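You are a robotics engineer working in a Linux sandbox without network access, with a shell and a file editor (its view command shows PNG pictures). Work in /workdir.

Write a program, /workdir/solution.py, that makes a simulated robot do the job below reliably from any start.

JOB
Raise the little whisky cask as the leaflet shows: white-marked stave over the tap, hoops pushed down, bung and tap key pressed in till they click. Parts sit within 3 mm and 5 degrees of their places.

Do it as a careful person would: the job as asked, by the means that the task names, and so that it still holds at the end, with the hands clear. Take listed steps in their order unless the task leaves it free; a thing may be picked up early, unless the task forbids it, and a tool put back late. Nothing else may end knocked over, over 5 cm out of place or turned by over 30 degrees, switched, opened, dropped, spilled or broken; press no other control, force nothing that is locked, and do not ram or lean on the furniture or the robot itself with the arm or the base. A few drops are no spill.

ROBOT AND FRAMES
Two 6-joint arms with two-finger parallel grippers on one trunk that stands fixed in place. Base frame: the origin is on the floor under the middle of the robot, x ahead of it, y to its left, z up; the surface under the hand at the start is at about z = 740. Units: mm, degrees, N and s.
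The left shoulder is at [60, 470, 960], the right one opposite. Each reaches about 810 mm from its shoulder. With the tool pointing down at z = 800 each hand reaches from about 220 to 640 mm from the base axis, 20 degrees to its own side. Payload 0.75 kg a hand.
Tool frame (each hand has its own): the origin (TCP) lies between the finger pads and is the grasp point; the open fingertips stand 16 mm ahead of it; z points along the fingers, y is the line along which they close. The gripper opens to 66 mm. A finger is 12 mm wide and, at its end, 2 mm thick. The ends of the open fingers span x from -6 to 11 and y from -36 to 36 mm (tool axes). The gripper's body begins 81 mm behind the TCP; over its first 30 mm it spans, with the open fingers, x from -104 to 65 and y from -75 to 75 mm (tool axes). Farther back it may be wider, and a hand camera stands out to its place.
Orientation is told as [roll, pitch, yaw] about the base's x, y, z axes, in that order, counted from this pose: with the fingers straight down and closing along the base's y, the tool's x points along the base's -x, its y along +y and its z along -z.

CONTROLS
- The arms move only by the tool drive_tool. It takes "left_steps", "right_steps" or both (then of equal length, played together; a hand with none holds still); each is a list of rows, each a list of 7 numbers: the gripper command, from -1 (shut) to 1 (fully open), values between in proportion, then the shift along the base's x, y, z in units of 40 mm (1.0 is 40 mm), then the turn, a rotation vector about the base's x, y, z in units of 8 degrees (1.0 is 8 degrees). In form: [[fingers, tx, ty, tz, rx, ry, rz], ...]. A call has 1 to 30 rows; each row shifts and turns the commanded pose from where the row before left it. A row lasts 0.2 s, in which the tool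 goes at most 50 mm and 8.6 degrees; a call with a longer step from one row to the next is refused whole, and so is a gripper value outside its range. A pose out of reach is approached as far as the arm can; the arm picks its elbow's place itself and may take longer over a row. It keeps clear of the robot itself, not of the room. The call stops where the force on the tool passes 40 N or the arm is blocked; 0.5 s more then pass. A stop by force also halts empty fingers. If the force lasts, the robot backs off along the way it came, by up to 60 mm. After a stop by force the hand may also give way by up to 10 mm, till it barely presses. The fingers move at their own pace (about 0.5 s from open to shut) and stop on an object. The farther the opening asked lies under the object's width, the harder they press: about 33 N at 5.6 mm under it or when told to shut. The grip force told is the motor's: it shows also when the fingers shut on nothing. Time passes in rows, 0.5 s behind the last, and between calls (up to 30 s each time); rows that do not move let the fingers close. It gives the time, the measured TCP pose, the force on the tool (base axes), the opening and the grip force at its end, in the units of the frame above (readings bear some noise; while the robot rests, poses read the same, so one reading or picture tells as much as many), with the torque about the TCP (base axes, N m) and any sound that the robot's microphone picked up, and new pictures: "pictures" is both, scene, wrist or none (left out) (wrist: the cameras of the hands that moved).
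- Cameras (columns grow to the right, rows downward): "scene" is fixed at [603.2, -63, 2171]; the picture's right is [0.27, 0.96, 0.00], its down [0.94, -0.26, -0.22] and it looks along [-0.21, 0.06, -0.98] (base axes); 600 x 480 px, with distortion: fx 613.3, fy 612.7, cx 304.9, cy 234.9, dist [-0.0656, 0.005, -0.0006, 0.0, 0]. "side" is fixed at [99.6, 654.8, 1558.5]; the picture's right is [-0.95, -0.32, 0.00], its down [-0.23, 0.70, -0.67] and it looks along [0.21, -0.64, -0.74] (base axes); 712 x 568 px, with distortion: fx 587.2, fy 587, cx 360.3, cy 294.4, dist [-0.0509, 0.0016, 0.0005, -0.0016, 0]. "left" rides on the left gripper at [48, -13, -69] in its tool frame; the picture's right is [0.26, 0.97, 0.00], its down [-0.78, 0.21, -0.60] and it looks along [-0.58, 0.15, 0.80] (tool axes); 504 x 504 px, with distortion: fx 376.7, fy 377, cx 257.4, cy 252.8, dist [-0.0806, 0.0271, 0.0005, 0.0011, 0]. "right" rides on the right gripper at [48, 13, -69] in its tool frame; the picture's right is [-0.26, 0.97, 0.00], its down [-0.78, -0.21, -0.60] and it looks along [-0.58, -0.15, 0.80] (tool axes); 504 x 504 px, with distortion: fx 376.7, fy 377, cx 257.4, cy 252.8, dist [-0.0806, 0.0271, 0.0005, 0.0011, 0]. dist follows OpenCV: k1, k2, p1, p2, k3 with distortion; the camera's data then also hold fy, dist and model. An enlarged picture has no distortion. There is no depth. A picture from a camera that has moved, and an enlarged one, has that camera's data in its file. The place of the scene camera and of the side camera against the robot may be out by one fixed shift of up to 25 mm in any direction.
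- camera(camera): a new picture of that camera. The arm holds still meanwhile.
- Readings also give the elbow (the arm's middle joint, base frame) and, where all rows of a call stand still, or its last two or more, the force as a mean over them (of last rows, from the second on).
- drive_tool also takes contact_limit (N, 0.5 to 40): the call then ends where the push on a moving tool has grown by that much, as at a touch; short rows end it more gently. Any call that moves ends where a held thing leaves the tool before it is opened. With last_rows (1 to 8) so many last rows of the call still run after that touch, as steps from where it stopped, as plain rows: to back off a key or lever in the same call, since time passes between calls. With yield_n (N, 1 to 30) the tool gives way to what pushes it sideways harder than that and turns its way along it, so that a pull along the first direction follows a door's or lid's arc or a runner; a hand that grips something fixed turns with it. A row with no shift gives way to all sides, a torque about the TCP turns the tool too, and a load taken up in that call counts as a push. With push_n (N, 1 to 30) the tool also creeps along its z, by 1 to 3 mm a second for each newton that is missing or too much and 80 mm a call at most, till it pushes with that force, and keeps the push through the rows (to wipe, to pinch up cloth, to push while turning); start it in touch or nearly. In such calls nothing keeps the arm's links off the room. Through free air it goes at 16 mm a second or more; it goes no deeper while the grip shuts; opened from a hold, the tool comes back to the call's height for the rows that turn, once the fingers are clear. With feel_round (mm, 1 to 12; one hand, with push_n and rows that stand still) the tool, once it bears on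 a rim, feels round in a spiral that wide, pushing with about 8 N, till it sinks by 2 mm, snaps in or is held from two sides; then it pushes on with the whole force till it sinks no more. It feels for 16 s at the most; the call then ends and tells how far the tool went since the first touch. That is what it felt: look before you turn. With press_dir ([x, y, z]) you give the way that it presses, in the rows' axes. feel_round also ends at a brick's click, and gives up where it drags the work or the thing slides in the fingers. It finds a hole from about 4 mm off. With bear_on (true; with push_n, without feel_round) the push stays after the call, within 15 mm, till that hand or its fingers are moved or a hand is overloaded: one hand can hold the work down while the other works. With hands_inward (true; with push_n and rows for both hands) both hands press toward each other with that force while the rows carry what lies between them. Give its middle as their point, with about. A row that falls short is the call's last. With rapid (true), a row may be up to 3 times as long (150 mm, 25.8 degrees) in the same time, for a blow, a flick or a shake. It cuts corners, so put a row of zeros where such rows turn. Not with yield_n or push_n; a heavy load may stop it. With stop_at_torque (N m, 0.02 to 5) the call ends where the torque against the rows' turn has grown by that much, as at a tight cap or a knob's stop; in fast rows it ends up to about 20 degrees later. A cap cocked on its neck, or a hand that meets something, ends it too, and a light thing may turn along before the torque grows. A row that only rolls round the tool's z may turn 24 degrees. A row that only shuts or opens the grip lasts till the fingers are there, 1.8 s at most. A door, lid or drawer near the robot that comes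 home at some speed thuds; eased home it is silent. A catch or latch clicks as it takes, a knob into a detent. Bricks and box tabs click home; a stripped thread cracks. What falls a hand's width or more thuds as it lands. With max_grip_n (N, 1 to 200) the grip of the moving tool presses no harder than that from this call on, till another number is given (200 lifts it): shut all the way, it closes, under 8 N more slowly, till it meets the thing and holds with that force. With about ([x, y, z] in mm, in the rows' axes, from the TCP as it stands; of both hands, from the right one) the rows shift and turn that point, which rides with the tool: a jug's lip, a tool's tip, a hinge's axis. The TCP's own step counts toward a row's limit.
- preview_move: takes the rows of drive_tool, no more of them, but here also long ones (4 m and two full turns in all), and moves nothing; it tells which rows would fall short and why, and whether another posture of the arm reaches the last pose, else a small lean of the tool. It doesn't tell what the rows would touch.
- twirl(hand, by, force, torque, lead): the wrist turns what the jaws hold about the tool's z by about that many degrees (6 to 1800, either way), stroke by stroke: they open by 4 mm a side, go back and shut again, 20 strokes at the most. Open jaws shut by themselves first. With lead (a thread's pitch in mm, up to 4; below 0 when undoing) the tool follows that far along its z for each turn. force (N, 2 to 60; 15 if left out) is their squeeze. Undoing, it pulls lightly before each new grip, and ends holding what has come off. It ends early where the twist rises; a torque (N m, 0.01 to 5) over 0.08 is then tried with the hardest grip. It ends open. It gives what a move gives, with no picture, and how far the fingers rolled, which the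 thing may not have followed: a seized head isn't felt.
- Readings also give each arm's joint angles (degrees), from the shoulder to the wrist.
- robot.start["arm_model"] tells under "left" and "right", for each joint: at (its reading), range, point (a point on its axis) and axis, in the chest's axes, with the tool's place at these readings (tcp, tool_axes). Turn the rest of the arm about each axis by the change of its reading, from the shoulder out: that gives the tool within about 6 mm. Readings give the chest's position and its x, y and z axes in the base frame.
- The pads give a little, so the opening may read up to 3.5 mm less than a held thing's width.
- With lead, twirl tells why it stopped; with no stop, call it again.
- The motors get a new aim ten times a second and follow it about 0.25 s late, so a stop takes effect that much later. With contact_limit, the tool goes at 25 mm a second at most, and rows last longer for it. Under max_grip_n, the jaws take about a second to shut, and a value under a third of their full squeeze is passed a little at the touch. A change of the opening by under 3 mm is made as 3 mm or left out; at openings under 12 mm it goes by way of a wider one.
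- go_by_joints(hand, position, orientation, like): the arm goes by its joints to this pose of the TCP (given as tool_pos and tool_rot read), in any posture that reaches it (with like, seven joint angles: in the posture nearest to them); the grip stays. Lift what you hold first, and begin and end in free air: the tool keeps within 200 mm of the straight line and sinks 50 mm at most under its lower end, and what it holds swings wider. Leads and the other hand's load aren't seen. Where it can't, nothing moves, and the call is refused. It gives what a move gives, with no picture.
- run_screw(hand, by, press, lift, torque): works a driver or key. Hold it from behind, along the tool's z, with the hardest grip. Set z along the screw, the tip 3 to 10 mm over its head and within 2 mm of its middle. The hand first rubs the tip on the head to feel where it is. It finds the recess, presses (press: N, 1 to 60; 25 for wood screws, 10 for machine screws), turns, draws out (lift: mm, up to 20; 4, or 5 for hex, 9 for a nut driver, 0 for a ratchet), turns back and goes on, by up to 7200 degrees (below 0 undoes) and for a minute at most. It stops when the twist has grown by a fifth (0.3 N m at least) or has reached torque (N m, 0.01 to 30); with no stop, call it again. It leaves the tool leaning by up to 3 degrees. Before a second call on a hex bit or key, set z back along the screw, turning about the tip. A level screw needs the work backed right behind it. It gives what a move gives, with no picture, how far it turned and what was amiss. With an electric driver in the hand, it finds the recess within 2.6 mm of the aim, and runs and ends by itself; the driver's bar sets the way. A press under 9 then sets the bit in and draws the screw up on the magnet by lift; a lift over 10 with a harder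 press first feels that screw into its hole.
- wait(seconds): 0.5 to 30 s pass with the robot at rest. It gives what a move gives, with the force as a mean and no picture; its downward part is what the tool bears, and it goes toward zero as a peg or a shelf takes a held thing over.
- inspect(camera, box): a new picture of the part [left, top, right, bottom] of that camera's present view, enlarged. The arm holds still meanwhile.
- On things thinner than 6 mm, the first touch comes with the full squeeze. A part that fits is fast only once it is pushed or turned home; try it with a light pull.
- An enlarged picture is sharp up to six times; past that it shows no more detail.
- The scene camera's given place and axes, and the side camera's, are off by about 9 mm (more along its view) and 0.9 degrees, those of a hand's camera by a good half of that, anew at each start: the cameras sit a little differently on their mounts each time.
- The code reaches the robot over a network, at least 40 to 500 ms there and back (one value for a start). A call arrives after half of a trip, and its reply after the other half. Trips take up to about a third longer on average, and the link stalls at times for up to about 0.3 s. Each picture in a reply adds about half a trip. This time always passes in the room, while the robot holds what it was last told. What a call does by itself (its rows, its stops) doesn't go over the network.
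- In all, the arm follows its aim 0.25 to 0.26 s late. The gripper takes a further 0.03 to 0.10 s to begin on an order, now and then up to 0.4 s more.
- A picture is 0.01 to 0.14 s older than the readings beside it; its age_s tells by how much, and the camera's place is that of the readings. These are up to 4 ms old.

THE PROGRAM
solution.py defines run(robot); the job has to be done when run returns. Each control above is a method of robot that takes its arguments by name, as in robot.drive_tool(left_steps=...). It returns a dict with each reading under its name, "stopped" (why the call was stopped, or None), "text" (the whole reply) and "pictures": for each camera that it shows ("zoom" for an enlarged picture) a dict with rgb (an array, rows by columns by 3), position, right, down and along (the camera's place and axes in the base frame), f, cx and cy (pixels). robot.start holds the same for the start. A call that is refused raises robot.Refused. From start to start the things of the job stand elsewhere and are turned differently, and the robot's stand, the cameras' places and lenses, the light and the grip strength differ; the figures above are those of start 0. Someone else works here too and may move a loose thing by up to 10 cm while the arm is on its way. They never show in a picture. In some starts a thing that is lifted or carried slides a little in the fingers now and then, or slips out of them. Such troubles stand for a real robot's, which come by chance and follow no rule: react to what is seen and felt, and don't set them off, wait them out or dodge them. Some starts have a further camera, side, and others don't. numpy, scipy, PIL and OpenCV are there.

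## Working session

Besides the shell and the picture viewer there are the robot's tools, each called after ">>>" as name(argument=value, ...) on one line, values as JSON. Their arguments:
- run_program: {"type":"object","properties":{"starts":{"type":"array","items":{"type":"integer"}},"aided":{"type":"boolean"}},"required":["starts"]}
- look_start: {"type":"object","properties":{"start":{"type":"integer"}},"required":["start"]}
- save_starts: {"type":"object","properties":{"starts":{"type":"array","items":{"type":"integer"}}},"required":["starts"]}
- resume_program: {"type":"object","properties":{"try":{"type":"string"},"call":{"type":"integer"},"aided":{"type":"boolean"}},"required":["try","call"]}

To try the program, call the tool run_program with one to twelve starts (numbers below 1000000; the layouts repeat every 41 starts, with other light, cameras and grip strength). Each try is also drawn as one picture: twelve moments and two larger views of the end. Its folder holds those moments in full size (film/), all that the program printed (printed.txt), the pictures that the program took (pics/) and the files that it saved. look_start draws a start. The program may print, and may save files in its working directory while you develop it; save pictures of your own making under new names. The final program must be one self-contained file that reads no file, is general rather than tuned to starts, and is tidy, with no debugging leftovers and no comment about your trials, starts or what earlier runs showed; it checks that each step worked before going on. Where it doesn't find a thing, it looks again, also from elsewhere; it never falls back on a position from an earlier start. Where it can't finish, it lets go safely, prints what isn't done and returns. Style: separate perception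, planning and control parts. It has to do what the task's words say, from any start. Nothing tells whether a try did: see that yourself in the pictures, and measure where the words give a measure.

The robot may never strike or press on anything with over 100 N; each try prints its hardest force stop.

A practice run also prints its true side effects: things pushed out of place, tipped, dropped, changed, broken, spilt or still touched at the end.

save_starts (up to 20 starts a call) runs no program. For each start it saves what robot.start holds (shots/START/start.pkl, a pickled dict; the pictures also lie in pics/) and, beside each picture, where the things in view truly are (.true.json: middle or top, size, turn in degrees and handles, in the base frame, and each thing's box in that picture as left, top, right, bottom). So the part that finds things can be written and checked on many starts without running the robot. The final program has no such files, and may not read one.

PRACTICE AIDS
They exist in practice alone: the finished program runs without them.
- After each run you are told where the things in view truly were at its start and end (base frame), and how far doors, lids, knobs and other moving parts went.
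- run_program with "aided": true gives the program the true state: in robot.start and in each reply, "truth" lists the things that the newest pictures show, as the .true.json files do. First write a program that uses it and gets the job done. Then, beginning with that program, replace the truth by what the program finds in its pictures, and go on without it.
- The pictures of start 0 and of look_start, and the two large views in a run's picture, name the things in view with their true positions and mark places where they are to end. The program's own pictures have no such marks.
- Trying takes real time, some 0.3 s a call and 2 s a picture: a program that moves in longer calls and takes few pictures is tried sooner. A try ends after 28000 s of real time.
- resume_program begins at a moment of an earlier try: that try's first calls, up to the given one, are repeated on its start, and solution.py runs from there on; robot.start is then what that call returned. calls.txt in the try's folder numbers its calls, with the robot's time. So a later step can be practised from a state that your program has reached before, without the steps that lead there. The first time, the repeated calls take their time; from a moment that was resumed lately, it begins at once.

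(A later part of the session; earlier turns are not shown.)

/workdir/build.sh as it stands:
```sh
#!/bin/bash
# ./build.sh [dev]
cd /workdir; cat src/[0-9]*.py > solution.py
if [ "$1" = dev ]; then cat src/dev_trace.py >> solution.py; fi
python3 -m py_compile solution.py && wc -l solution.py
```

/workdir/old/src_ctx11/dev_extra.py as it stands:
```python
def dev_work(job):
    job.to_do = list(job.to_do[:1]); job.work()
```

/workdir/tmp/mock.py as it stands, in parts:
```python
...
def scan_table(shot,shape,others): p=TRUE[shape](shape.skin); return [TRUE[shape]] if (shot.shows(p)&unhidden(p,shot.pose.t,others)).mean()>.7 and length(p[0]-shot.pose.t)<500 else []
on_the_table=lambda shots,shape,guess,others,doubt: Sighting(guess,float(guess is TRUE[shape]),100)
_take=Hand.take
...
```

```bash
cd /workdir && grep -q scan_heaps tmp/mock.py || sed -i 's/^on_the_table=lambda/scan_heaps=lambda *a: []\non_the_table=lambda/' tmp/mock.py; ./build.sh dev; (timeout 280 python3 tmp/mock.py -r 21 > tmp/m1.txt 2>&1 &) ; timeout 280 python3 tmp/mock.py -r 13 | cut -c1-600; sleep 5; cut -c1-600 tmp/m1.txt; ./build.sh; awk 'length>132' solution.py | wc -l; python3 -m pyflakes solution.py 2>/dev/null | head; grep -n "open(\|pickle\|truth" solution.py
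```

```text
2784 solution.py
13 sim 1389 cpu 54 staves 14 lar:r11 med:r11 sma:l11 lid:l20 bun:r20 bun:r20 tap:r38 tap:l15
21 sim 1343 cpu 54 staves 14 lar:r11 med:r11 sma:l11 lid:l20 bun:r20 bun:r20 tap:r38 tap:l15
2661 solution.py
0
```

```bash
cd /workdir && cp -r src old/src_038 && cp solution.py old/solution_038.py; python3 -c "
used=[71,72,74,75,76,77,78,79,114,83,125,102,144,104,109,111,136,205,1007,2026,3333,50011,777,123456]
print(sorted(set(u%41 for u in used))); print([n%41 for n in range(301,313)])"
```

```text
[0, 1, 2, 5, 12, 13, 17, 20, 21, 22, 23, 27, 29, 30, 31, 32, 33, 34, 35, 36, 37, 38, 39]
[14, 15, 16, 17, 18, 19, 20, 21, 22, 23, 24, 25]
```

>>> run_program(starts=[301,302,303,304,305,306,307,308,309,310,311,312])

```text
start 301: the program ran to its end; ended at 1740 s after 776 calls; force stops 0; side effects: none; picture: runs/038_start301/film.png
truly, at the start (base frame, mm): marked tap stave middle [461.0, 230.0, 815.0], turned 0.0 degrees; oak stave middle [525.0, 415.0, 815.0], turned 0.0 degrees; oak stave middle [525.0, 378.0, 815.0], turned 0.0 degrees; oak stave middle [525.0, 341.0, 815.0], turned 0.0 degrees; oak stave middle [525.0, 304.0, 815.0], turned 0.0 degrees; oak stave middle [525.0, 267.0, 815.0], turned 0.0 degrees; oak stave middle [525.0, 230.0, 815.0], turned 0.0 degrees; oak stave middle [461.0, 415.0, 815.0], turned 0.0 degrees; oak stave middle [461.0, 378.0, 815.0], turned 0.0 degrees; oak stave middle [461.0, 341.0, 815.0], turned 0.0 degrees; oak stave middle [461.0, 304.0, 815.0], turned 0.0 degrees; oak stave middle [461.0, 267.0, 815.0], turned 0.0 degrees; large hoop middle [361.0, -71.0, 747.0], turned 95.0 degrees; medium hoop middle [579.0, -107.0, 747.0], turned 178.0 degrees; small hoop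 middle [339.0, 389.0, 747.0], turned -69.0 degrees; cask lid middle [353.0, 239.0, 757.0], turned 88.0 degrees
truly, at the end (base frame, mm): marked tap stave middle [395.0, 95.0, 872.0], turned -90.0 degrees; oak stave middle [402.0, 123.0, 872.0], turned -120.0 degrees; oak stave middle [450.0, 150.0, 872.0], turned 180.0 degrees; oak stave middle [498.0, 123.0, 872.0], turned 120.0 degrees; oak stave middle [506.0, 95.0, 872.0], turned 90.0 degrees; oak stave middle [422.0, 47.0, 872.0], turned -30.0 degrees; oak stave middle [478.0, 143.0, 872.0], turned 150.0 degrees; oak stave middle [423.0, 143.0, 872.0], turned -150.0 degrees; oak stave middle [402.0, 68.0, 872.0], turned -60.0 degrees; oak stave middle [450.0, 40.0, 872.0], turned 0.0 degrees; oak stave middle [498.0, 67.0, 872.0], turned 60.0 degrees; oak stave middle [478.0, 47.0, 872.0], turned 30.0 degrees; large hoop middle [450.0, 95.0, 844.0], turned 141.0 degrees; medium hoop middle [450.0, 95.0, 882.0], turned -140.0 degrees; small hoop middle [450.0, 95.0, 923.0], turned 97.0 degrees; cask lid middle [450.0, 95.0, 951.0], turned -156.0 degrees
Trying again: the medium hoop is no longer where it was

start 302: the program ran to its end; ended at 1473 s after 812 calls; force stops 0; side effects: none; picture: runs/038_start302/film.png
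truly, at the start (base frame, mm): marked tap stave middle [461.0, 181.0, 815.0], turned 0.0 degrees; oak stave middle [525.0, 366.0, 815.0], turned 0.0 degrees; oak stave middle [525.0, 329.0, 815.0], turned 0.0 degrees; oak stave middle [525.0, 292.0, 815.0], turned 0.0 degrees; oak stave middle [525.0, 255.0, 815.0], turned 0.0 degrees; oak stave middle [525.0, 218.0, 815.0], turned 0.0 degrees; oak stave middle [525.0, 181.0, 815.0], turned 0.0 degrees; oak stave middle [461.0, 366.0, 815.0], turned 0.0 degrees; oak stave middle [461.0, 329.0, 815.0], turned 0.0 degrees; oak stave middle [461.0, 292.0, 815.0], turned 0.0 degrees; oak stave middle [461.0, 255.0, 815.0], turned 0.0 degrees; oak stave middle [461.0, 218.0, 815.0], turned 0.0 degrees; large hoop middle [355.0, -120.0, 747.0], turned 90.0 degrees; medium hoop middle [539.0, -151.0, 747.0], turned 163.0 degrees; small hoop middle [349.0, 336.0, 747.0], turned 86.0 degrees; cask lid middle [363.0, 192.0, 757.0], turned 84.0 degrees
truly, at the end (base frame, mm): marked tap stave middle [395.0, 46.0, 872.0], turned -90.0 degrees; oak stave middle [402.0, 73.0, 872.0], turned -120.0 degrees; oak stave middle [498.0, 73.0, 872.0], turned 120.0 degrees; oak stave middle [478.0, 94.0, 872.0], turned 150.0 degrees; oak stave middle [450.0, 101.0, 872.0], turned -180.0 degrees; oak stave middle [423.0, 93.0, 872.0], turned -150.0 degrees; oak stave middle [402.0, 18.0, 872.0], turned -60.0 degrees; oak stave middle [422.0, -2.0, 872.0], turned -30.0 degrees; oak stave middle [498.0, 18.0, 872.0], turned 60.0 degrees; oak stave middle [478.0, -3.0, 872.0], turned 30.0 degrees; oak stave middle [450.0, -10.0, 872.0], turned 0.0 degrees; oak stave middle [506.0, 46.0, 872.0], turned 90.0 degrees; large hoop middle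 [450.0, 45.0, 844.0], turned 44.0 degrees; medium hoop middle [450.0, 46.0, 883.0], turned -178.0 degrees; small hoop middle [450.0, 45.0, 922.0], turned -86.0 degrees; cask lid middle [451.0, 46.0, 951.0], turned 137.0 degrees

start 303: the program ran to its end; ended at 1435 s after 775 calls; force stops 0; side effects: none; picture: runs/038_start303/film.png
truly, at the start (base frame, mm): marked tap stave middle [461.0, 230.0, 815.0], turned 0.0 degrees; oak stave middle [525.0, 415.0, 815.0], turned 0.0 degrees; oak stave middle [525.0, 378.0, 815.0], turned 0.0 degrees; oak stave middle [525.0, 341.0, 815.0], turned 0.0 degrees; oak stave middle [525.0, 304.0, 815.0], turned 0.0 degrees; oak stave middle [525.0, 267.0, 815.0], turned 0.0 degrees; oak stave middle [525.0, 230.0, 815.0], turned 0.0 degrees; oak stave middle [461.0, 415.0, 815.0], turned 0.0 degrees; oak stave middle [461.0, 378.0, 815.0], turned 0.0 degrees; oak stave middle [461.0, 341.0, 815.0], turned 0.0 degrees; oak stave middle [461.0, 304.0, 815.0], turned 0.0 degrees; oak stave middle [461.0, 267.0, 815.0], turned 0.0 degrees; large hoop middle [343.0, -66.0, 747.0], turned 92.0 degrees; medium hoop middle [655.0, -125.0, 747.0], turned 180.0 degrees; small hoop middle [331.0, 408.0, 747.0], turned 86.0 degrees; cask lid middle [342.0, 233.0, 757.0], turned 90.0 degrees
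truly, at the end (base frame, mm): marked tap stave middle [395.0, 95.0, 872.0], turned -90.0 degrees; oak stave middle [402.0, 123.0, 872.0], turned -120.0 degrees; oak stave middle [450.0, 150.0, 872.0], turned -180.0 degrees; oak stave middle [422.0, 47.0, 872.0], turned -30.0 degrees; oak stave middle [505.0, 94.0, 872.0], turned 90.0 degrees; oak stave middle [498.0, 122.0, 872.0], turned 120.0 degrees; oak stave middle [478.0, 143.0, 872.0], turned 150.0 degrees; oak stave middle [422.0, 143.0, 872.0], turned -150.0 degrees; oak stave middle [402.0, 67.0, 872.0], turned -60.0 degrees; oak stave middle [498.0, 67.0, 872.0], turned 60.0 degrees; oak stave middle [478.0, 47.0, 872.0], turned 30.0 degrees; oak stave middle [450.0, 39.0, 872.0], turned 0.0 degrees; large hoop middle [450.0, 95.0, 844.0], turned 56.0 degrees; medium hoop middle [450.0, 95.0, 884.0], turned -159.0 degrees; small hoop middle [450.0, 95.0, 922.0], turned -143.0 degrees; cask lid middle [450.0, 96.0, 951.0], turned -96.0 degrees

start 304: the program ran to its end; ended at 1764 s after 863 calls; force stops 0; side effects: none; picture: runs/038_start304/film.png
truly, at the start (base frame, mm): marked tap stave middle [361.0, 181.0, 815.0], turned 0.0 degrees; oak stave middle [425.0, 366.0, 815.0], turned 0.0 degrees; oak stave middle [425.0, 329.0, 815.0], turned 0.0 degrees; oak stave middle [425.0, 292.0, 815.0], turned 0.0 degrees; oak stave middle [425.0, 255.0, 815.0], turned 0.0 degrees; oak stave middle [425.0, 218.0, 815.0], turned 0.0 degrees; oak stave middle [425.0, 181.0, 815.0], turned 0.0 degrees; oak stave middle [361.0, 366.0, 815.0], turned 0.0 degrees; oak stave middle [361.0, 329.0, 815.0], turned 0.0 degrees; oak stave middle [361.0, 292.0, 815.0], turned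 0.0 degrees; oak stave middle [361.0, 255.0, 815.0], turned 0.0 degrees; oak stave middle [361.0, 218.0, 815.0], turned 0.0 degrees; large hoop middle [266.0, -143.0, 747.0], turned 101.0 degrees; medium hoop middle [441.0, -145.0, 747.0], turned 177.0 degrees; small hoop middle [224.0, 362.0, 747.0], turned 87.0 degrees; cask lid middle [250.0, 188.0, 757.0], turned 91.0 degrees
truly, at the end (base frame, mm): marked tap stave middle [295.0, 45.0, 872.0], turned -90.0 degrees; oak stave middle [302.0, 73.0, 872.0], turned -120.0 degrees; oak stave middle [323.0, 93.0, 872.0], turned -150.0 degrees; oak stave middle [405.0, 46.0, 872.0], turned 90.0 degrees; oak stave middle [398.0, 73.0, 872.0], turned 120.0 degrees; oak stave middle [378.0, 93.0, 872.0], turned 150.0 degrees; oak stave middle [350.0, 100.0, 872.0], turned 180.0 degrees; oak stave middle [398.0, 17.0, 872.0], turned 60.0 degrees; oak stave middle [302.0, 17.0, 872.0], turned -60.0 degrees; oak stave middle [377.0, -3.0, 872.0], turned 30.0 degrees; oak stave middle [350.0, -10.0, 872.0], turned 0.0 degrees; oak stave middle [322.0, -3.0, 872.0], turned -30.0 degrees; large hoop middle [350.0, 45.0, 844.0], turned 26.0 degrees; medium hoop middle [350.0, 45.0, 882.0], turned -109.0 degrees; small hoop middle [350.0, 45.0, 923.0], turned -35.0 degrees; cask lid middle [351.0, 46.0, 951.0], turned -76.0 degrees
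Trying again: a pose is out of reach

start 305: the program ran to its end; ended at 1786 s after 831 calls; force stops 0; side effects: none; picture: runs/038_start305/film.png
truly, at the start (base frame, mm): marked tap stave middle [411.0, 230.0, 815.0], turned 0.0 degrees; oak stave middle [475.0, 415.0, 815.0], turned 0.0 degrees; oak stave middle [475.0, 378.0, 815.0], turned 0.0 degrees; oak stave middle [475.0, 341.0, 815.0], turned 0.0 degrees; oak stave middle [475.0, 304.0, 815.0], turned 0.0 degrees; oak stave middle [475.0, 267.0, 815.0], turned 0.0 degrees; oak stave middle [475.0, 230.0, 815.0], turned 0.0 degrees; oak stave middle [411.0, 415.0, 815.0], turned 0.0 degrees; oak stave middle [411.0, 378.0, 815.0], turned 0.0 degrees; oak stave middle [411.0, 341.0, 815.0], turned 0.0 degrees; oak stave middle [411.0, 304.0, 815.0], turned 0.0 degrees; oak stave middle [411.0, 267.0, 815.0], turned 0.0 degrees; large hoop middle [292.0, -95.0, 747.0], turned 100.0 degrees; medium hoop middle [515.0, -80.0, 747.0], turned 106.0 degrees; small hoop middle [306.0, 388.0, 747.0], turned 95.0 degrees; cask lid middle [289.0, 234.0, 757.0], turned 91.0 degrees
truly, at the end (base frame, mm): marked tap stave middle [345.0, 95.0, 872.0], turned -90.0 degrees; oak stave middle [352.0, 123.0, 872.0], turned -120.0 degrees; oak stave middle [400.0, 150.0, 872.0], turned -180.0 degrees; oak stave middle [448.0, 67.0, 872.0], turned 60.0 degrees; oak stave middle [455.0, 95.0, 872.0], turned 90.0 degrees; oak stave middle [448.0, 122.0, 872.0], turned 120.0 degrees; oak stave middle [428.0, 143.0, 872.0], turned 150.0 degrees; oak stave middle [372.0, 143.0, 872.0], turned -150.0 degrees; oak stave middle [428.0, 47.0, 872.0], turned 30.0 degrees; oak stave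 middle [352.0, 67.0, 872.0], turned -60.0 degrees; oak stave middle [372.0, 47.0, 872.0], turned -30.0 degrees; oak stave middle [400.0, 40.0, 872.0], turned 0.0 degrees; large hoop middle [400.0, 95.0, 844.0], turned 70.0 degrees; medium hoop middle [400.0, 95.0, 883.0], turned 111.0 degrees; small hoop middle [400.0, 95.0, 923.0], turned 140.0 degrees; cask lid middle [401.0, 94.0, 951.0], turned 75.0 degrees

start 306: the program ran to its end; ended at 1658 s after 882 calls; force stops 0; side effects: none; picture: runs/038_start306/film.png
truly, at the start (base frame, mm): marked tap stave middle [411.0, 181.0, 815.0], turned 0.0 degrees; oak stave middle [475.0, 366.0, 815.0], turned 0.0 degrees; oak stave middle [475.0, 329.0, 815.0], turned 0.0 degrees; oak stave middle [475.0, 292.0, 815.0], turned 0.0 degrees; oak stave middle [475.0, 255.0, 815.0], turned 0.0 degrees; oak stave middle [475.0, 218.0, 815.0], turned 0.0 degrees; oak stave middle [475.0, 181.0, 815.0], turned 0.0 degrees; oak stave middle [411.0, 366.0, 815.0], turned 0.0 degrees; oak stave middle [411.0, 329.0, 815.0], turned 0.0 degrees; oak stave middle [411.0, 292.0, 815.0], turned 0.0 degrees; oak stave middle [411.0, 255.0, 815.0], turned 0.0 degrees; oak stave middle [411.0, 218.0, 815.0], turned 0.0 degrees; large hoop middle [290.0, -130.0, 747.0], turned 92.0 degrees; medium hoop middle [450.0, -144.0, 747.0], turned -89.0 degrees; small hoop middle [296.0, 348.0, 747.0], turned 106.0 degrees; cask lid middle [292.0, 183.0, 757.0], turned 90.0 degrees
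truly, at the end (base frame, mm): marked tap stave middle [345.0, 45.0, 872.0], turned -90.0 degrees; oak stave middle [352.0, 72.0, 872.0], turned -120.0 degrees; oak stave middle [372.0, 93.0, 872.0], turned -150.0 degrees; oak stave middle [456.0, 46.0, 872.0], turned 90.0 degrees; oak stave middle [448.0, 73.0, 872.0], turned 120.0 degrees; oak stave middle [428.0, 93.0, 872.0], turned 150.0 degrees; oak stave middle [400.0, 101.0, 872.0], turned -180.0 degrees; oak stave middle [449.0, 18.0, 872.0], turned 60.0 degrees; oak stave middle [428.0, -3.0, 872.0], turned 30.0 degrees; oak stave middle [400.0, -10.0, 872.0], turned 0.0 degrees; oak stave middle [373.0, -3.0, 872.0], turned -30.0 degrees; oak stave middle [352.0, 17.0, 872.0], turned -60.0 degrees; large hoop middle [400.0, 45.0, 843.0], turned 12.0 degrees; medium hoop middle [400.0, 45.0, 884.0], turned -68.0 degrees; small hoop middle [400.0, 45.0, 923.0], turned -102.0 degrees; cask lid middle [402.0, 45.0, 951.0], turned -175.0 degrees

start 307: the program ran to its end; ended at 1441 s after 746 calls; force stops 0; side effects: none; picture: runs/038_start307/film.png
truly, at the start (base frame, mm): marked tap stave middle [361.0, 181.0, 815.0], turned 0.0 degrees; oak stave middle [425.0, 366.0, 815.0], turned 0.0 degrees; oak stave middle [425.0, 329.0, 815.0], turned 0.0 degrees; oak stave middle [425.0, 292.0, 815.0], turned 0.0 degrees; oak stave middle [425.0, 255.0, 815.0], turned 0.0 degrees; oak stave middle [425.0, 218.0, 815.0], turned 0.0 degrees; oak stave middle [425.0, 181.0, 815.0], turned 0.0 degrees; oak stave middle [361.0, 366.0, 815.0], turned 0.0 degrees; oak stave middle [361.0, 329.0, 815.0], turned 0.0 degrees; oak stave middle [361.0, 292.0, 815.0], turned 0.0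 degrees; oak stave middle [361.0, 255.0, 815.0], turned 0.0 degrees; oak stave middle [361.0, 218.0, 815.0], turned 0.0 degrees; large hoop middle [295.0, -158.0, 747.0], turned 74.0 degrees; medium hoop middle [485.0, -136.0, 747.0], turned 10.0 degrees; small hoop middle [236.0, 360.0, 747.0], turned 84.0 degrees; cask lid middle [240.0, 193.0, 757.0], turned 82.0 degrees
truly, at the end (base frame, mm): marked tap stave middle [295.0, 45.0, 872.0], turned -90.0 degrees; oak stave middle [350.0, 100.0, 872.0], turned 180.0 degrees; oak stave middle [322.0, 93.0, 872.0], turned -150.0 degrees; oak stave middle [406.0, 45.0, 872.0], turned 90.0 degrees; oak stave middle [398.0, 73.0, 872.0], turned 120.0 degrees; oak stave middle [302.0, 73.0, 872.0], turned -120.0 degrees; oak stave middle [378.0, 93.0, 872.0], turned 150.0 degrees; oak stave middle [398.0, 18.0, 872.0], turned 60.0 degrees; oak stave middle [350.0, -10.0, 872.0], turned 0.0 degrees; oak stave middle [378.0, -2.0, 872.0], turned 30.0 degrees; oak stave middle [302.0, 18.0, 872.0], turned -60.0 degrees; oak stave middle [323.0, -3.0, 872.0], turned -30.0 degrees; large hoop middle [350.0, 45.0, 844.0], turned 128.0 degrees; medium hoop middle [350.0, 45.0, 884.0], turned 38.0 degrees; small hoop middle [350.0, 45.0, 922.0], turned 168.0 degrees; cask lid middle [351.0, 46.0, 951.0], turned 118.0 degrees

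start 308: the program ran to its end; ended at 2133 s after 934 calls; force stops 0; side effects: none; picture: runs/038_start308/film.png
truly, at the start (base frame, mm): marked tap stave middle [461.0, 81.0, 815.0], turned 0.0 degrees; oak stave middle [525.0, 266.0, 815.0], turned 0.0 degrees; oak stave middle [525.0, 229.0, 815.0], turned 0.0 degrees; oak stave middle [525.0, 192.0, 815.0], turned 0.0 degrees; oak stave middle [525.0, 155.0, 815.0], turned 0.0 degrees; oak stave middle [525.0, 118.0, 815.0], turned 0.0 degrees; oak stave middle [525.0, 81.0, 815.0], turned 0.0 degrees; oak stave middle [461.0, 266.0, 815.0], turned 0.0 degrees; oak stave middle [461.0, 229.0, 815.0], turned 0.0 degrees; oak stave middle [461.0, 192.0, 815.0], turned 0.0 degrees; oak stave middle [461.0, 155.0, 815.0], turned 0.0 degrees; oak stave middle [461.0, 118.0, 815.0], turned 0.0 degrees; large hoop middle [373.0, -225.0, 747.0], turned -90.0 degrees; medium hoop middle [578.0, -238.0, 747.0], turned 101.0 degrees; small hoop middle [325.0, 241.0, 747.0], turned 87.0 degrees; cask lid middle [360.0, 99.0, 757.0], turned 91.0 degrees
truly, at the end (base frame, mm): marked tap stave middle [395.0, -55.0, 872.0], turned -90.0 degrees; oak stave middle [450.0, 0.0, 872.0], turned -180.0 degrees; oak stave middle [450.0, -111.0, 872.0], turned 0.0 degrees; oak stave middle [423.0, -7.0, 872.0], turned -150.0 degrees; oak stave middle [402.0, -28.0, 872.0], turned -120.0 degrees; oak stave middle [423.0, -103.0, 872.0], turned -30.0 degrees; oak stave middle [403.0, -83.0, 872.0], turned -60.0 degrees; oak stave middle [478.0, -7.0, 872.0], turned 150.0 degrees; oak stave middle [498.0, -28.0, 872.0], turned 120.0 degrees; oak stave middle [499.0, -83.0, 872.0], turned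 60.0 degrees; oak stave middle [479.0, -103.0, 872.0], turned 30.0 degrees; oak stave middle [506.0, -55.0, 872.0], turned 90.0 degrees; large hoop middle [450.0, -55.0, 844.0], turned 132.0 degrees; medium hoop middle [450.0, -55.0, 884.0], turned -180.0 degrees; small hoop middle [450.0, -55.0, 922.0], turned -158.0 degrees; cask lid middle [450.0, -55.0, 951.0], turned 32.0 degrees

start 309: the program ran to its end; ended at 1628 s after 825 calls; force stops 0; side effects: none; picture: runs/038_start309/film.png
truly, at the start (base frame, mm): marked tap stave middle [411.0, 130.0, 815.0], turned 0.0 degrees; oak stave middle [475.0, 315.0, 815.0], turned 0.0 degrees; oak stave middle [475.0, 278.0, 815.0], turned 0.0 degrees; oak stave middle [475.0, 241.0, 815.0], turned 0.0 degrees; oak stave middle [475.0, 204.0, 815.0], turned 0.0 degrees; oak stave middle [475.0, 167.0, 815.0], turned 0.0 degrees; oak stave middle [475.0, 130.0, 815.0], turned 0.0 degrees; oak stave middle [411.0, 315.0, 815.0], turned 0.0 degrees; oak stave middle [411.0, 278.0, 815.0], turned 0.0 degrees; oak stave middle [411.0, 241.0, 815.0], turned 0.0 degrees; oak stave middle [411.0, 204.0, 815.0], turned 0.0 degrees; oak stave middle [411.0, 167.0, 815.0], turned 0.0 degrees; large hoop middle [323.0, -176.0, 747.0], turned 91.0 degrees; medium hoop middle [535.0, -185.0, 747.0], turned 109.0 degrees; small hoop middle [287.0, 291.0, 747.0], turned 93.0 degrees; cask lid middle [311.0, 145.0, 757.0], turned 91.0 degrees
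truly, at the end (base frame, mm): marked tap stave middle [345.0, -5.0, 872.0], turned -90.0 degrees; oak stave middle [352.0, -33.0, 872.0], turned -60.0 degrees; oak stave middle [373.0, 43.0, 872.0], turned -150.0 degrees; oak stave middle [448.0, 23.0, 872.0], turned 120.0 degrees; oak stave middle [428.0, 43.0, 872.0], turned 150.0 degrees; oak stave middle [400.0, 50.0, 872.0], turned 180.0 degrees; oak stave middle [352.0, 23.0, 872.0], turned -120.0 degrees; oak stave middle [448.0, -32.0, 872.0], turned 60.0 degrees; oak stave middle [428.0, -53.0, 872.0], turned 30.0 degrees; oak stave middle [400.0, -60.0, 872.0], turned 0.0 degrees; oak stave middle [372.0, -53.0, 872.0], turned -30.0 degrees; oak stave middle [455.0, -5.0, 872.0], turned 90.0 degrees; large hoop middle [400.0, -5.0, 843.0], turned -42.0 degrees; medium hoop middle [400.0, -5.0, 883.0], turned 115.0 degrees; small hoop middle [400.0, -5.0, 923.0], turned -52.0 degrees; cask lid middle [401.0, -5.0, 951.0], turned -164.0 degrees

start 310: the program ran to its end; ended at 2033 s after 932 calls; force stops 0; side effects: none; picture: runs/038_start310/film.png
truly, at the start (base frame, mm): marked tap stave middle [411.0, 230.0, 815.0], turned 0.0 degrees; oak stave middle [475.0, 415.0, 815.0], turned 0.0 degrees; oak stave middle [475.0, 378.0, 815.0], turned 0.0 degrees; oak stave middle [475.0, 341.0, 815.0], turned 0.0 degrees; oak stave middle [475.0, 304.0, 815.0], turned 0.0 degrees; oak stave middle [475.0, 267.0, 815.0], turned 0.0 degrees; oak stave middle [475.0, 230.0, 815.0], turned 0.0 degrees; oak stave middle [411.0, 415.0, 815.0], turned 0.0 degrees; oak stave middle [411.0, 378.0, 815.0], turned 0.0 degrees; oak stave middle [411.0, 341.0, 815.0], turned 0.0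 degrees; oak stave middle [411.0, 304.0, 815.0], turned 0.0 degrees; oak stave middle [411.0, 267.0, 815.0], turned 0.0 degrees; large hoop middle [319.0, -106.0, 747.0], turned 102.0 degrees; medium hoop middle [501.0, -73.0, 747.0], turned 180.0 degrees; small hoop middle [299.0, 394.0, 747.0], turned 77.0 degrees; cask lid middle [280.0, 241.0, 757.0], turned 94.0 degrees
truly, at the end (base frame, mm): marked tap stave middle [345.0, 95.0, 872.0], turned -90.0 degrees; oak stave middle [352.0, 123.0, 872.0], turned -120.0 degrees; oak stave middle [400.0, 150.0, 872.0], turned 180.0 degrees; oak stave middle [448.0, 67.0, 872.0], turned 60.0 degrees; oak stave middle [455.0, 96.0, 872.0], turned 90.0 degrees; oak stave middle [448.0, 123.0, 872.0], turned 120.0 degrees; oak stave middle [428.0, 143.0, 872.0], turned 150.0 degrees; oak stave middle [372.0, 143.0, 872.0], turned -150.0 degrees; oak stave middle [400.0, 40.0, 872.0], turned 0.0 degrees; oak stave middle [352.0, 67.0, 872.0], turned -60.0 degrees; oak stave middle [372.0, 47.0, 872.0], turned -30.0 degrees; oak stave middle [427.0, 47.0, 872.0], turned 30.0 degrees; large hoop middle [400.0, 95.0, 843.0], turned -142.0 degrees; medium hoop middle [400.0, 95.0, 883.0], turned 176.0 degrees; small hoop middle [400.0, 95.0, 924.0], turned 162.0 degrees; cask lid middle [400.0, 95.0, 951.0], turned -166.0 degrees

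start 311: the program ran to its end; ended at 1363 s after 666 calls; force stops 0; side effects: none; picture: runs/038_start311/film.png
truly, at the start (base frame, mm): marked tap stave middle [411.0, 130.0, 815.0], turned 0.0 degrees; oak stave middle [475.0, 315.0, 815.0], turned 0.0 degrees; oak stave middle [475.0, 278.0, 815.0], turned 0.0 degrees; oak stave middle [475.0, 241.0, 815.0], turned 0.0 degrees; oak stave middle [475.0, 204.0, 815.0], turned 0.0 degrees; oak stave middle [475.0, 167.0, 815.0], turned 0.0 degrees; oak stave middle [475.0, 130.0, 815.0], turned 0.0 degrees; oak stave middle [411.0, 315.0, 815.0], turned 0.0 degrees; oak stave middle [411.0, 278.0, 815.0], turned 0.0 degrees; oak stave middle [411.0, 241.0, 815.0], turned 0.0 degrees; oak stave middle [411.0, 204.0, 815.0], turned 0.0 degrees; oak stave middle [411.0, 167.0, 815.0], turned 0.0 degrees; large hoop middle [305.0, -170.0, 747.0], turned 90.0 degrees; medium hoop middle [483.0, -198.0, 747.0], turned 16.0 degrees; small hoop middle [305.0, 295.0, 747.0], turned 75.0 degrees; cask lid middle [295.0, 138.0, 757.0], turned 89.0 degrees
truly, at the end (base frame, mm): marked tap stave middle [344.0, -4.0, 872.0], turned -91.0 degrees; oak stave middle [352.0, -34.0, 872.0], turned -61.0 degrees; oak stave middle [475.0, 278.0, 815.0], turned 0.0 degrees; oak stave middle [475.0, 241.0, 815.0], turned 0.0 degrees; oak stave middle [475.0, 204.0, 815.0], turned 0.0 degrees; oak stave middle [475.0, 167.0, 815.0], turned 0.0 degrees; oak stave middle [475.0, 130.0, 815.0], turned 0.0 degrees; oak stave middle [428.0, -53.0, 872.0], turned 30.0 degrees; oak stave middle [449.0, -31.0, 872.0], turned 60.0 degrees; oak stave middle [401.0, -61.0, 872.0], turned 1.0 degrees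; oak stave middle [373.0, -54.0, 872.0], turned -29.0 degrees; oak stave middle [350.0, 196.0, 759.0], turned 69.0 degrees; large hoop middle [305.0, -170.0, 747.0], turned 90.0 degrees; medium hoop middle [483.0, -198.0, 747.0], turned 16.0 degrees; small hoop middle [305.0, 295.0, 747.0], turned 75.0 degrees; cask lid middle [295.0, 138.0, 757.0], turned 89.0 degrees
Trying again: the stave does not go down
Stopped, as the stave was not found. Not done: raising the staves, closing the ring, fitting the large hoop, fitting the medium hoop, fitting the small hoop, pressing in the lid, pressing in the bung, pressing in the tap key.

start 312: the program ran to its end; ended at 1812 s after 935 calls; force stops 0; side effects: none; picture: runs/038_start312/film.png
truly, at the start (base frame, mm): marked tap stave middle [411.0, 131.0, 815.0], turned 0.0 degrees; oak stave middle [475.0, 316.0, 815.0], turned 0.0 degrees; oak stave middle [475.0, 279.0, 815.0], turned 0.0 degrees; oak stave middle [475.0, 242.0, 815.0], turned 0.0 degrees; oak stave middle [475.0, 205.0, 815.0], turned 0.0 degrees; oak stave middle [475.0, 168.0, 815.0], turned 0.0 degrees; oak stave middle [475.0, 131.0, 815.0], turned 0.0 degrees; oak stave middle [411.0, 316.0, 815.0], turned 0.0 degrees; oak stave middle [411.0, 279.0, 815.0], turned 0.0 degrees; oak stave middle [411.0, 242.0, 815.0], turned 0.0 degrees; oak stave middle [411.0, 205.0, 815.0], turned 0.0 degrees; oak stave middle [411.0, 168.0, 815.0], turned 0.0 degrees; large hoop middle [297.0, -175.0, 747.0], turned 84.0 degrees; medium hoop middle [467.0, -194.0, 747.0], turned 92.0 degrees; small hoop middle [272.0, 288.0, 747.0], turned 88.0 degrees; cask lid middle [292.0, 133.0, 757.0], turned 90.0 degrees
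truly, at the end (base frame, mm): marked tap stave middle [345.0, -5.0, 872.0], turned -90.0 degrees; oak stave middle [352.0, -33.0, 872.0], turned -60.0 degrees; oak stave middle [372.0, 43.0, 872.0], turned -150.0 degrees; oak stave middle [448.0, 23.0, 872.0], turned 120.0 degrees; oak stave middle [428.0, 43.0, 872.0], turned 150.0 degrees; oak stave middle [400.0, 50.0, 872.0], turned -180.0 degrees; oak stave middle [352.0, 23.0, 872.0], turned -120.0 degrees; oak stave middle [428.0, -53.0, 872.0], turned 30.0 degrees; oak stave middle [448.0, -32.0, 872.0], turned 60.0 degrees; oak stave middle [400.0, -60.0, 872.0], turned 0.0 degrees; oak stave middle [372.0, -53.0, 872.0], turned -30.0 degrees; oak stave middle [456.0, -5.0, 872.0], turned 90.0 degrees; large hoop middle [400.0, -5.0, 843.0], turned 26.0 degrees; medium hoop middle [400.0, -5.0, 883.0], turned 177.0 degrees; small hoop middle [400.0, -4.0, 923.0], turned -95.0 degrees; cask lid middle [402.0, -5.0, 951.0], turned 143.0 degrees
```

```bash
cd /workdir; ls runs/038_start311; ls runs/038_start311/pics | wc -l; cat tmp/pm.py; grep -n "" runs/038_start311/calls.txt | sed -n 1,5p | cut -c1-300
```

```text
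calls.txt
film
film.png
pics
printed.txt
solution.py
412
import sys,glob,cv2,numpy as np
run=sys.argv[1]; ims=[]
for n in sys.argv[3:]:
    im=cv2.imread(glob.glob(f'/workdir/runs/{run}/pics/{int(n):03d}_*.png')[0]); im=(255*(im/255)**.7).astype(np.uint8)
    k=int(sys.argv[2]); im=cv2.resize(im,(k,k),interpolation=cv2.INTER_AREA); cv2.putText(im,n,(4,16),0,.5,(255,255,255)); ims.append(im)
n=min(len(ims),4 if len(ims)>6 else 3)
while len(ims)%n: ims.append(ims[0]*0)
cv2.imwrite('/workdir/tmp/a.png',np.vstack([np.hstack(ims[i:i+n]) for i in range(0,len(ims),n)]))
1:1 1.2 s go_by_joints
2:2 7.8 s drive_tool
3:3 9.4 s drive_tool
4:4 9.4 s camera
5:5 15.7 s drive_tool
```

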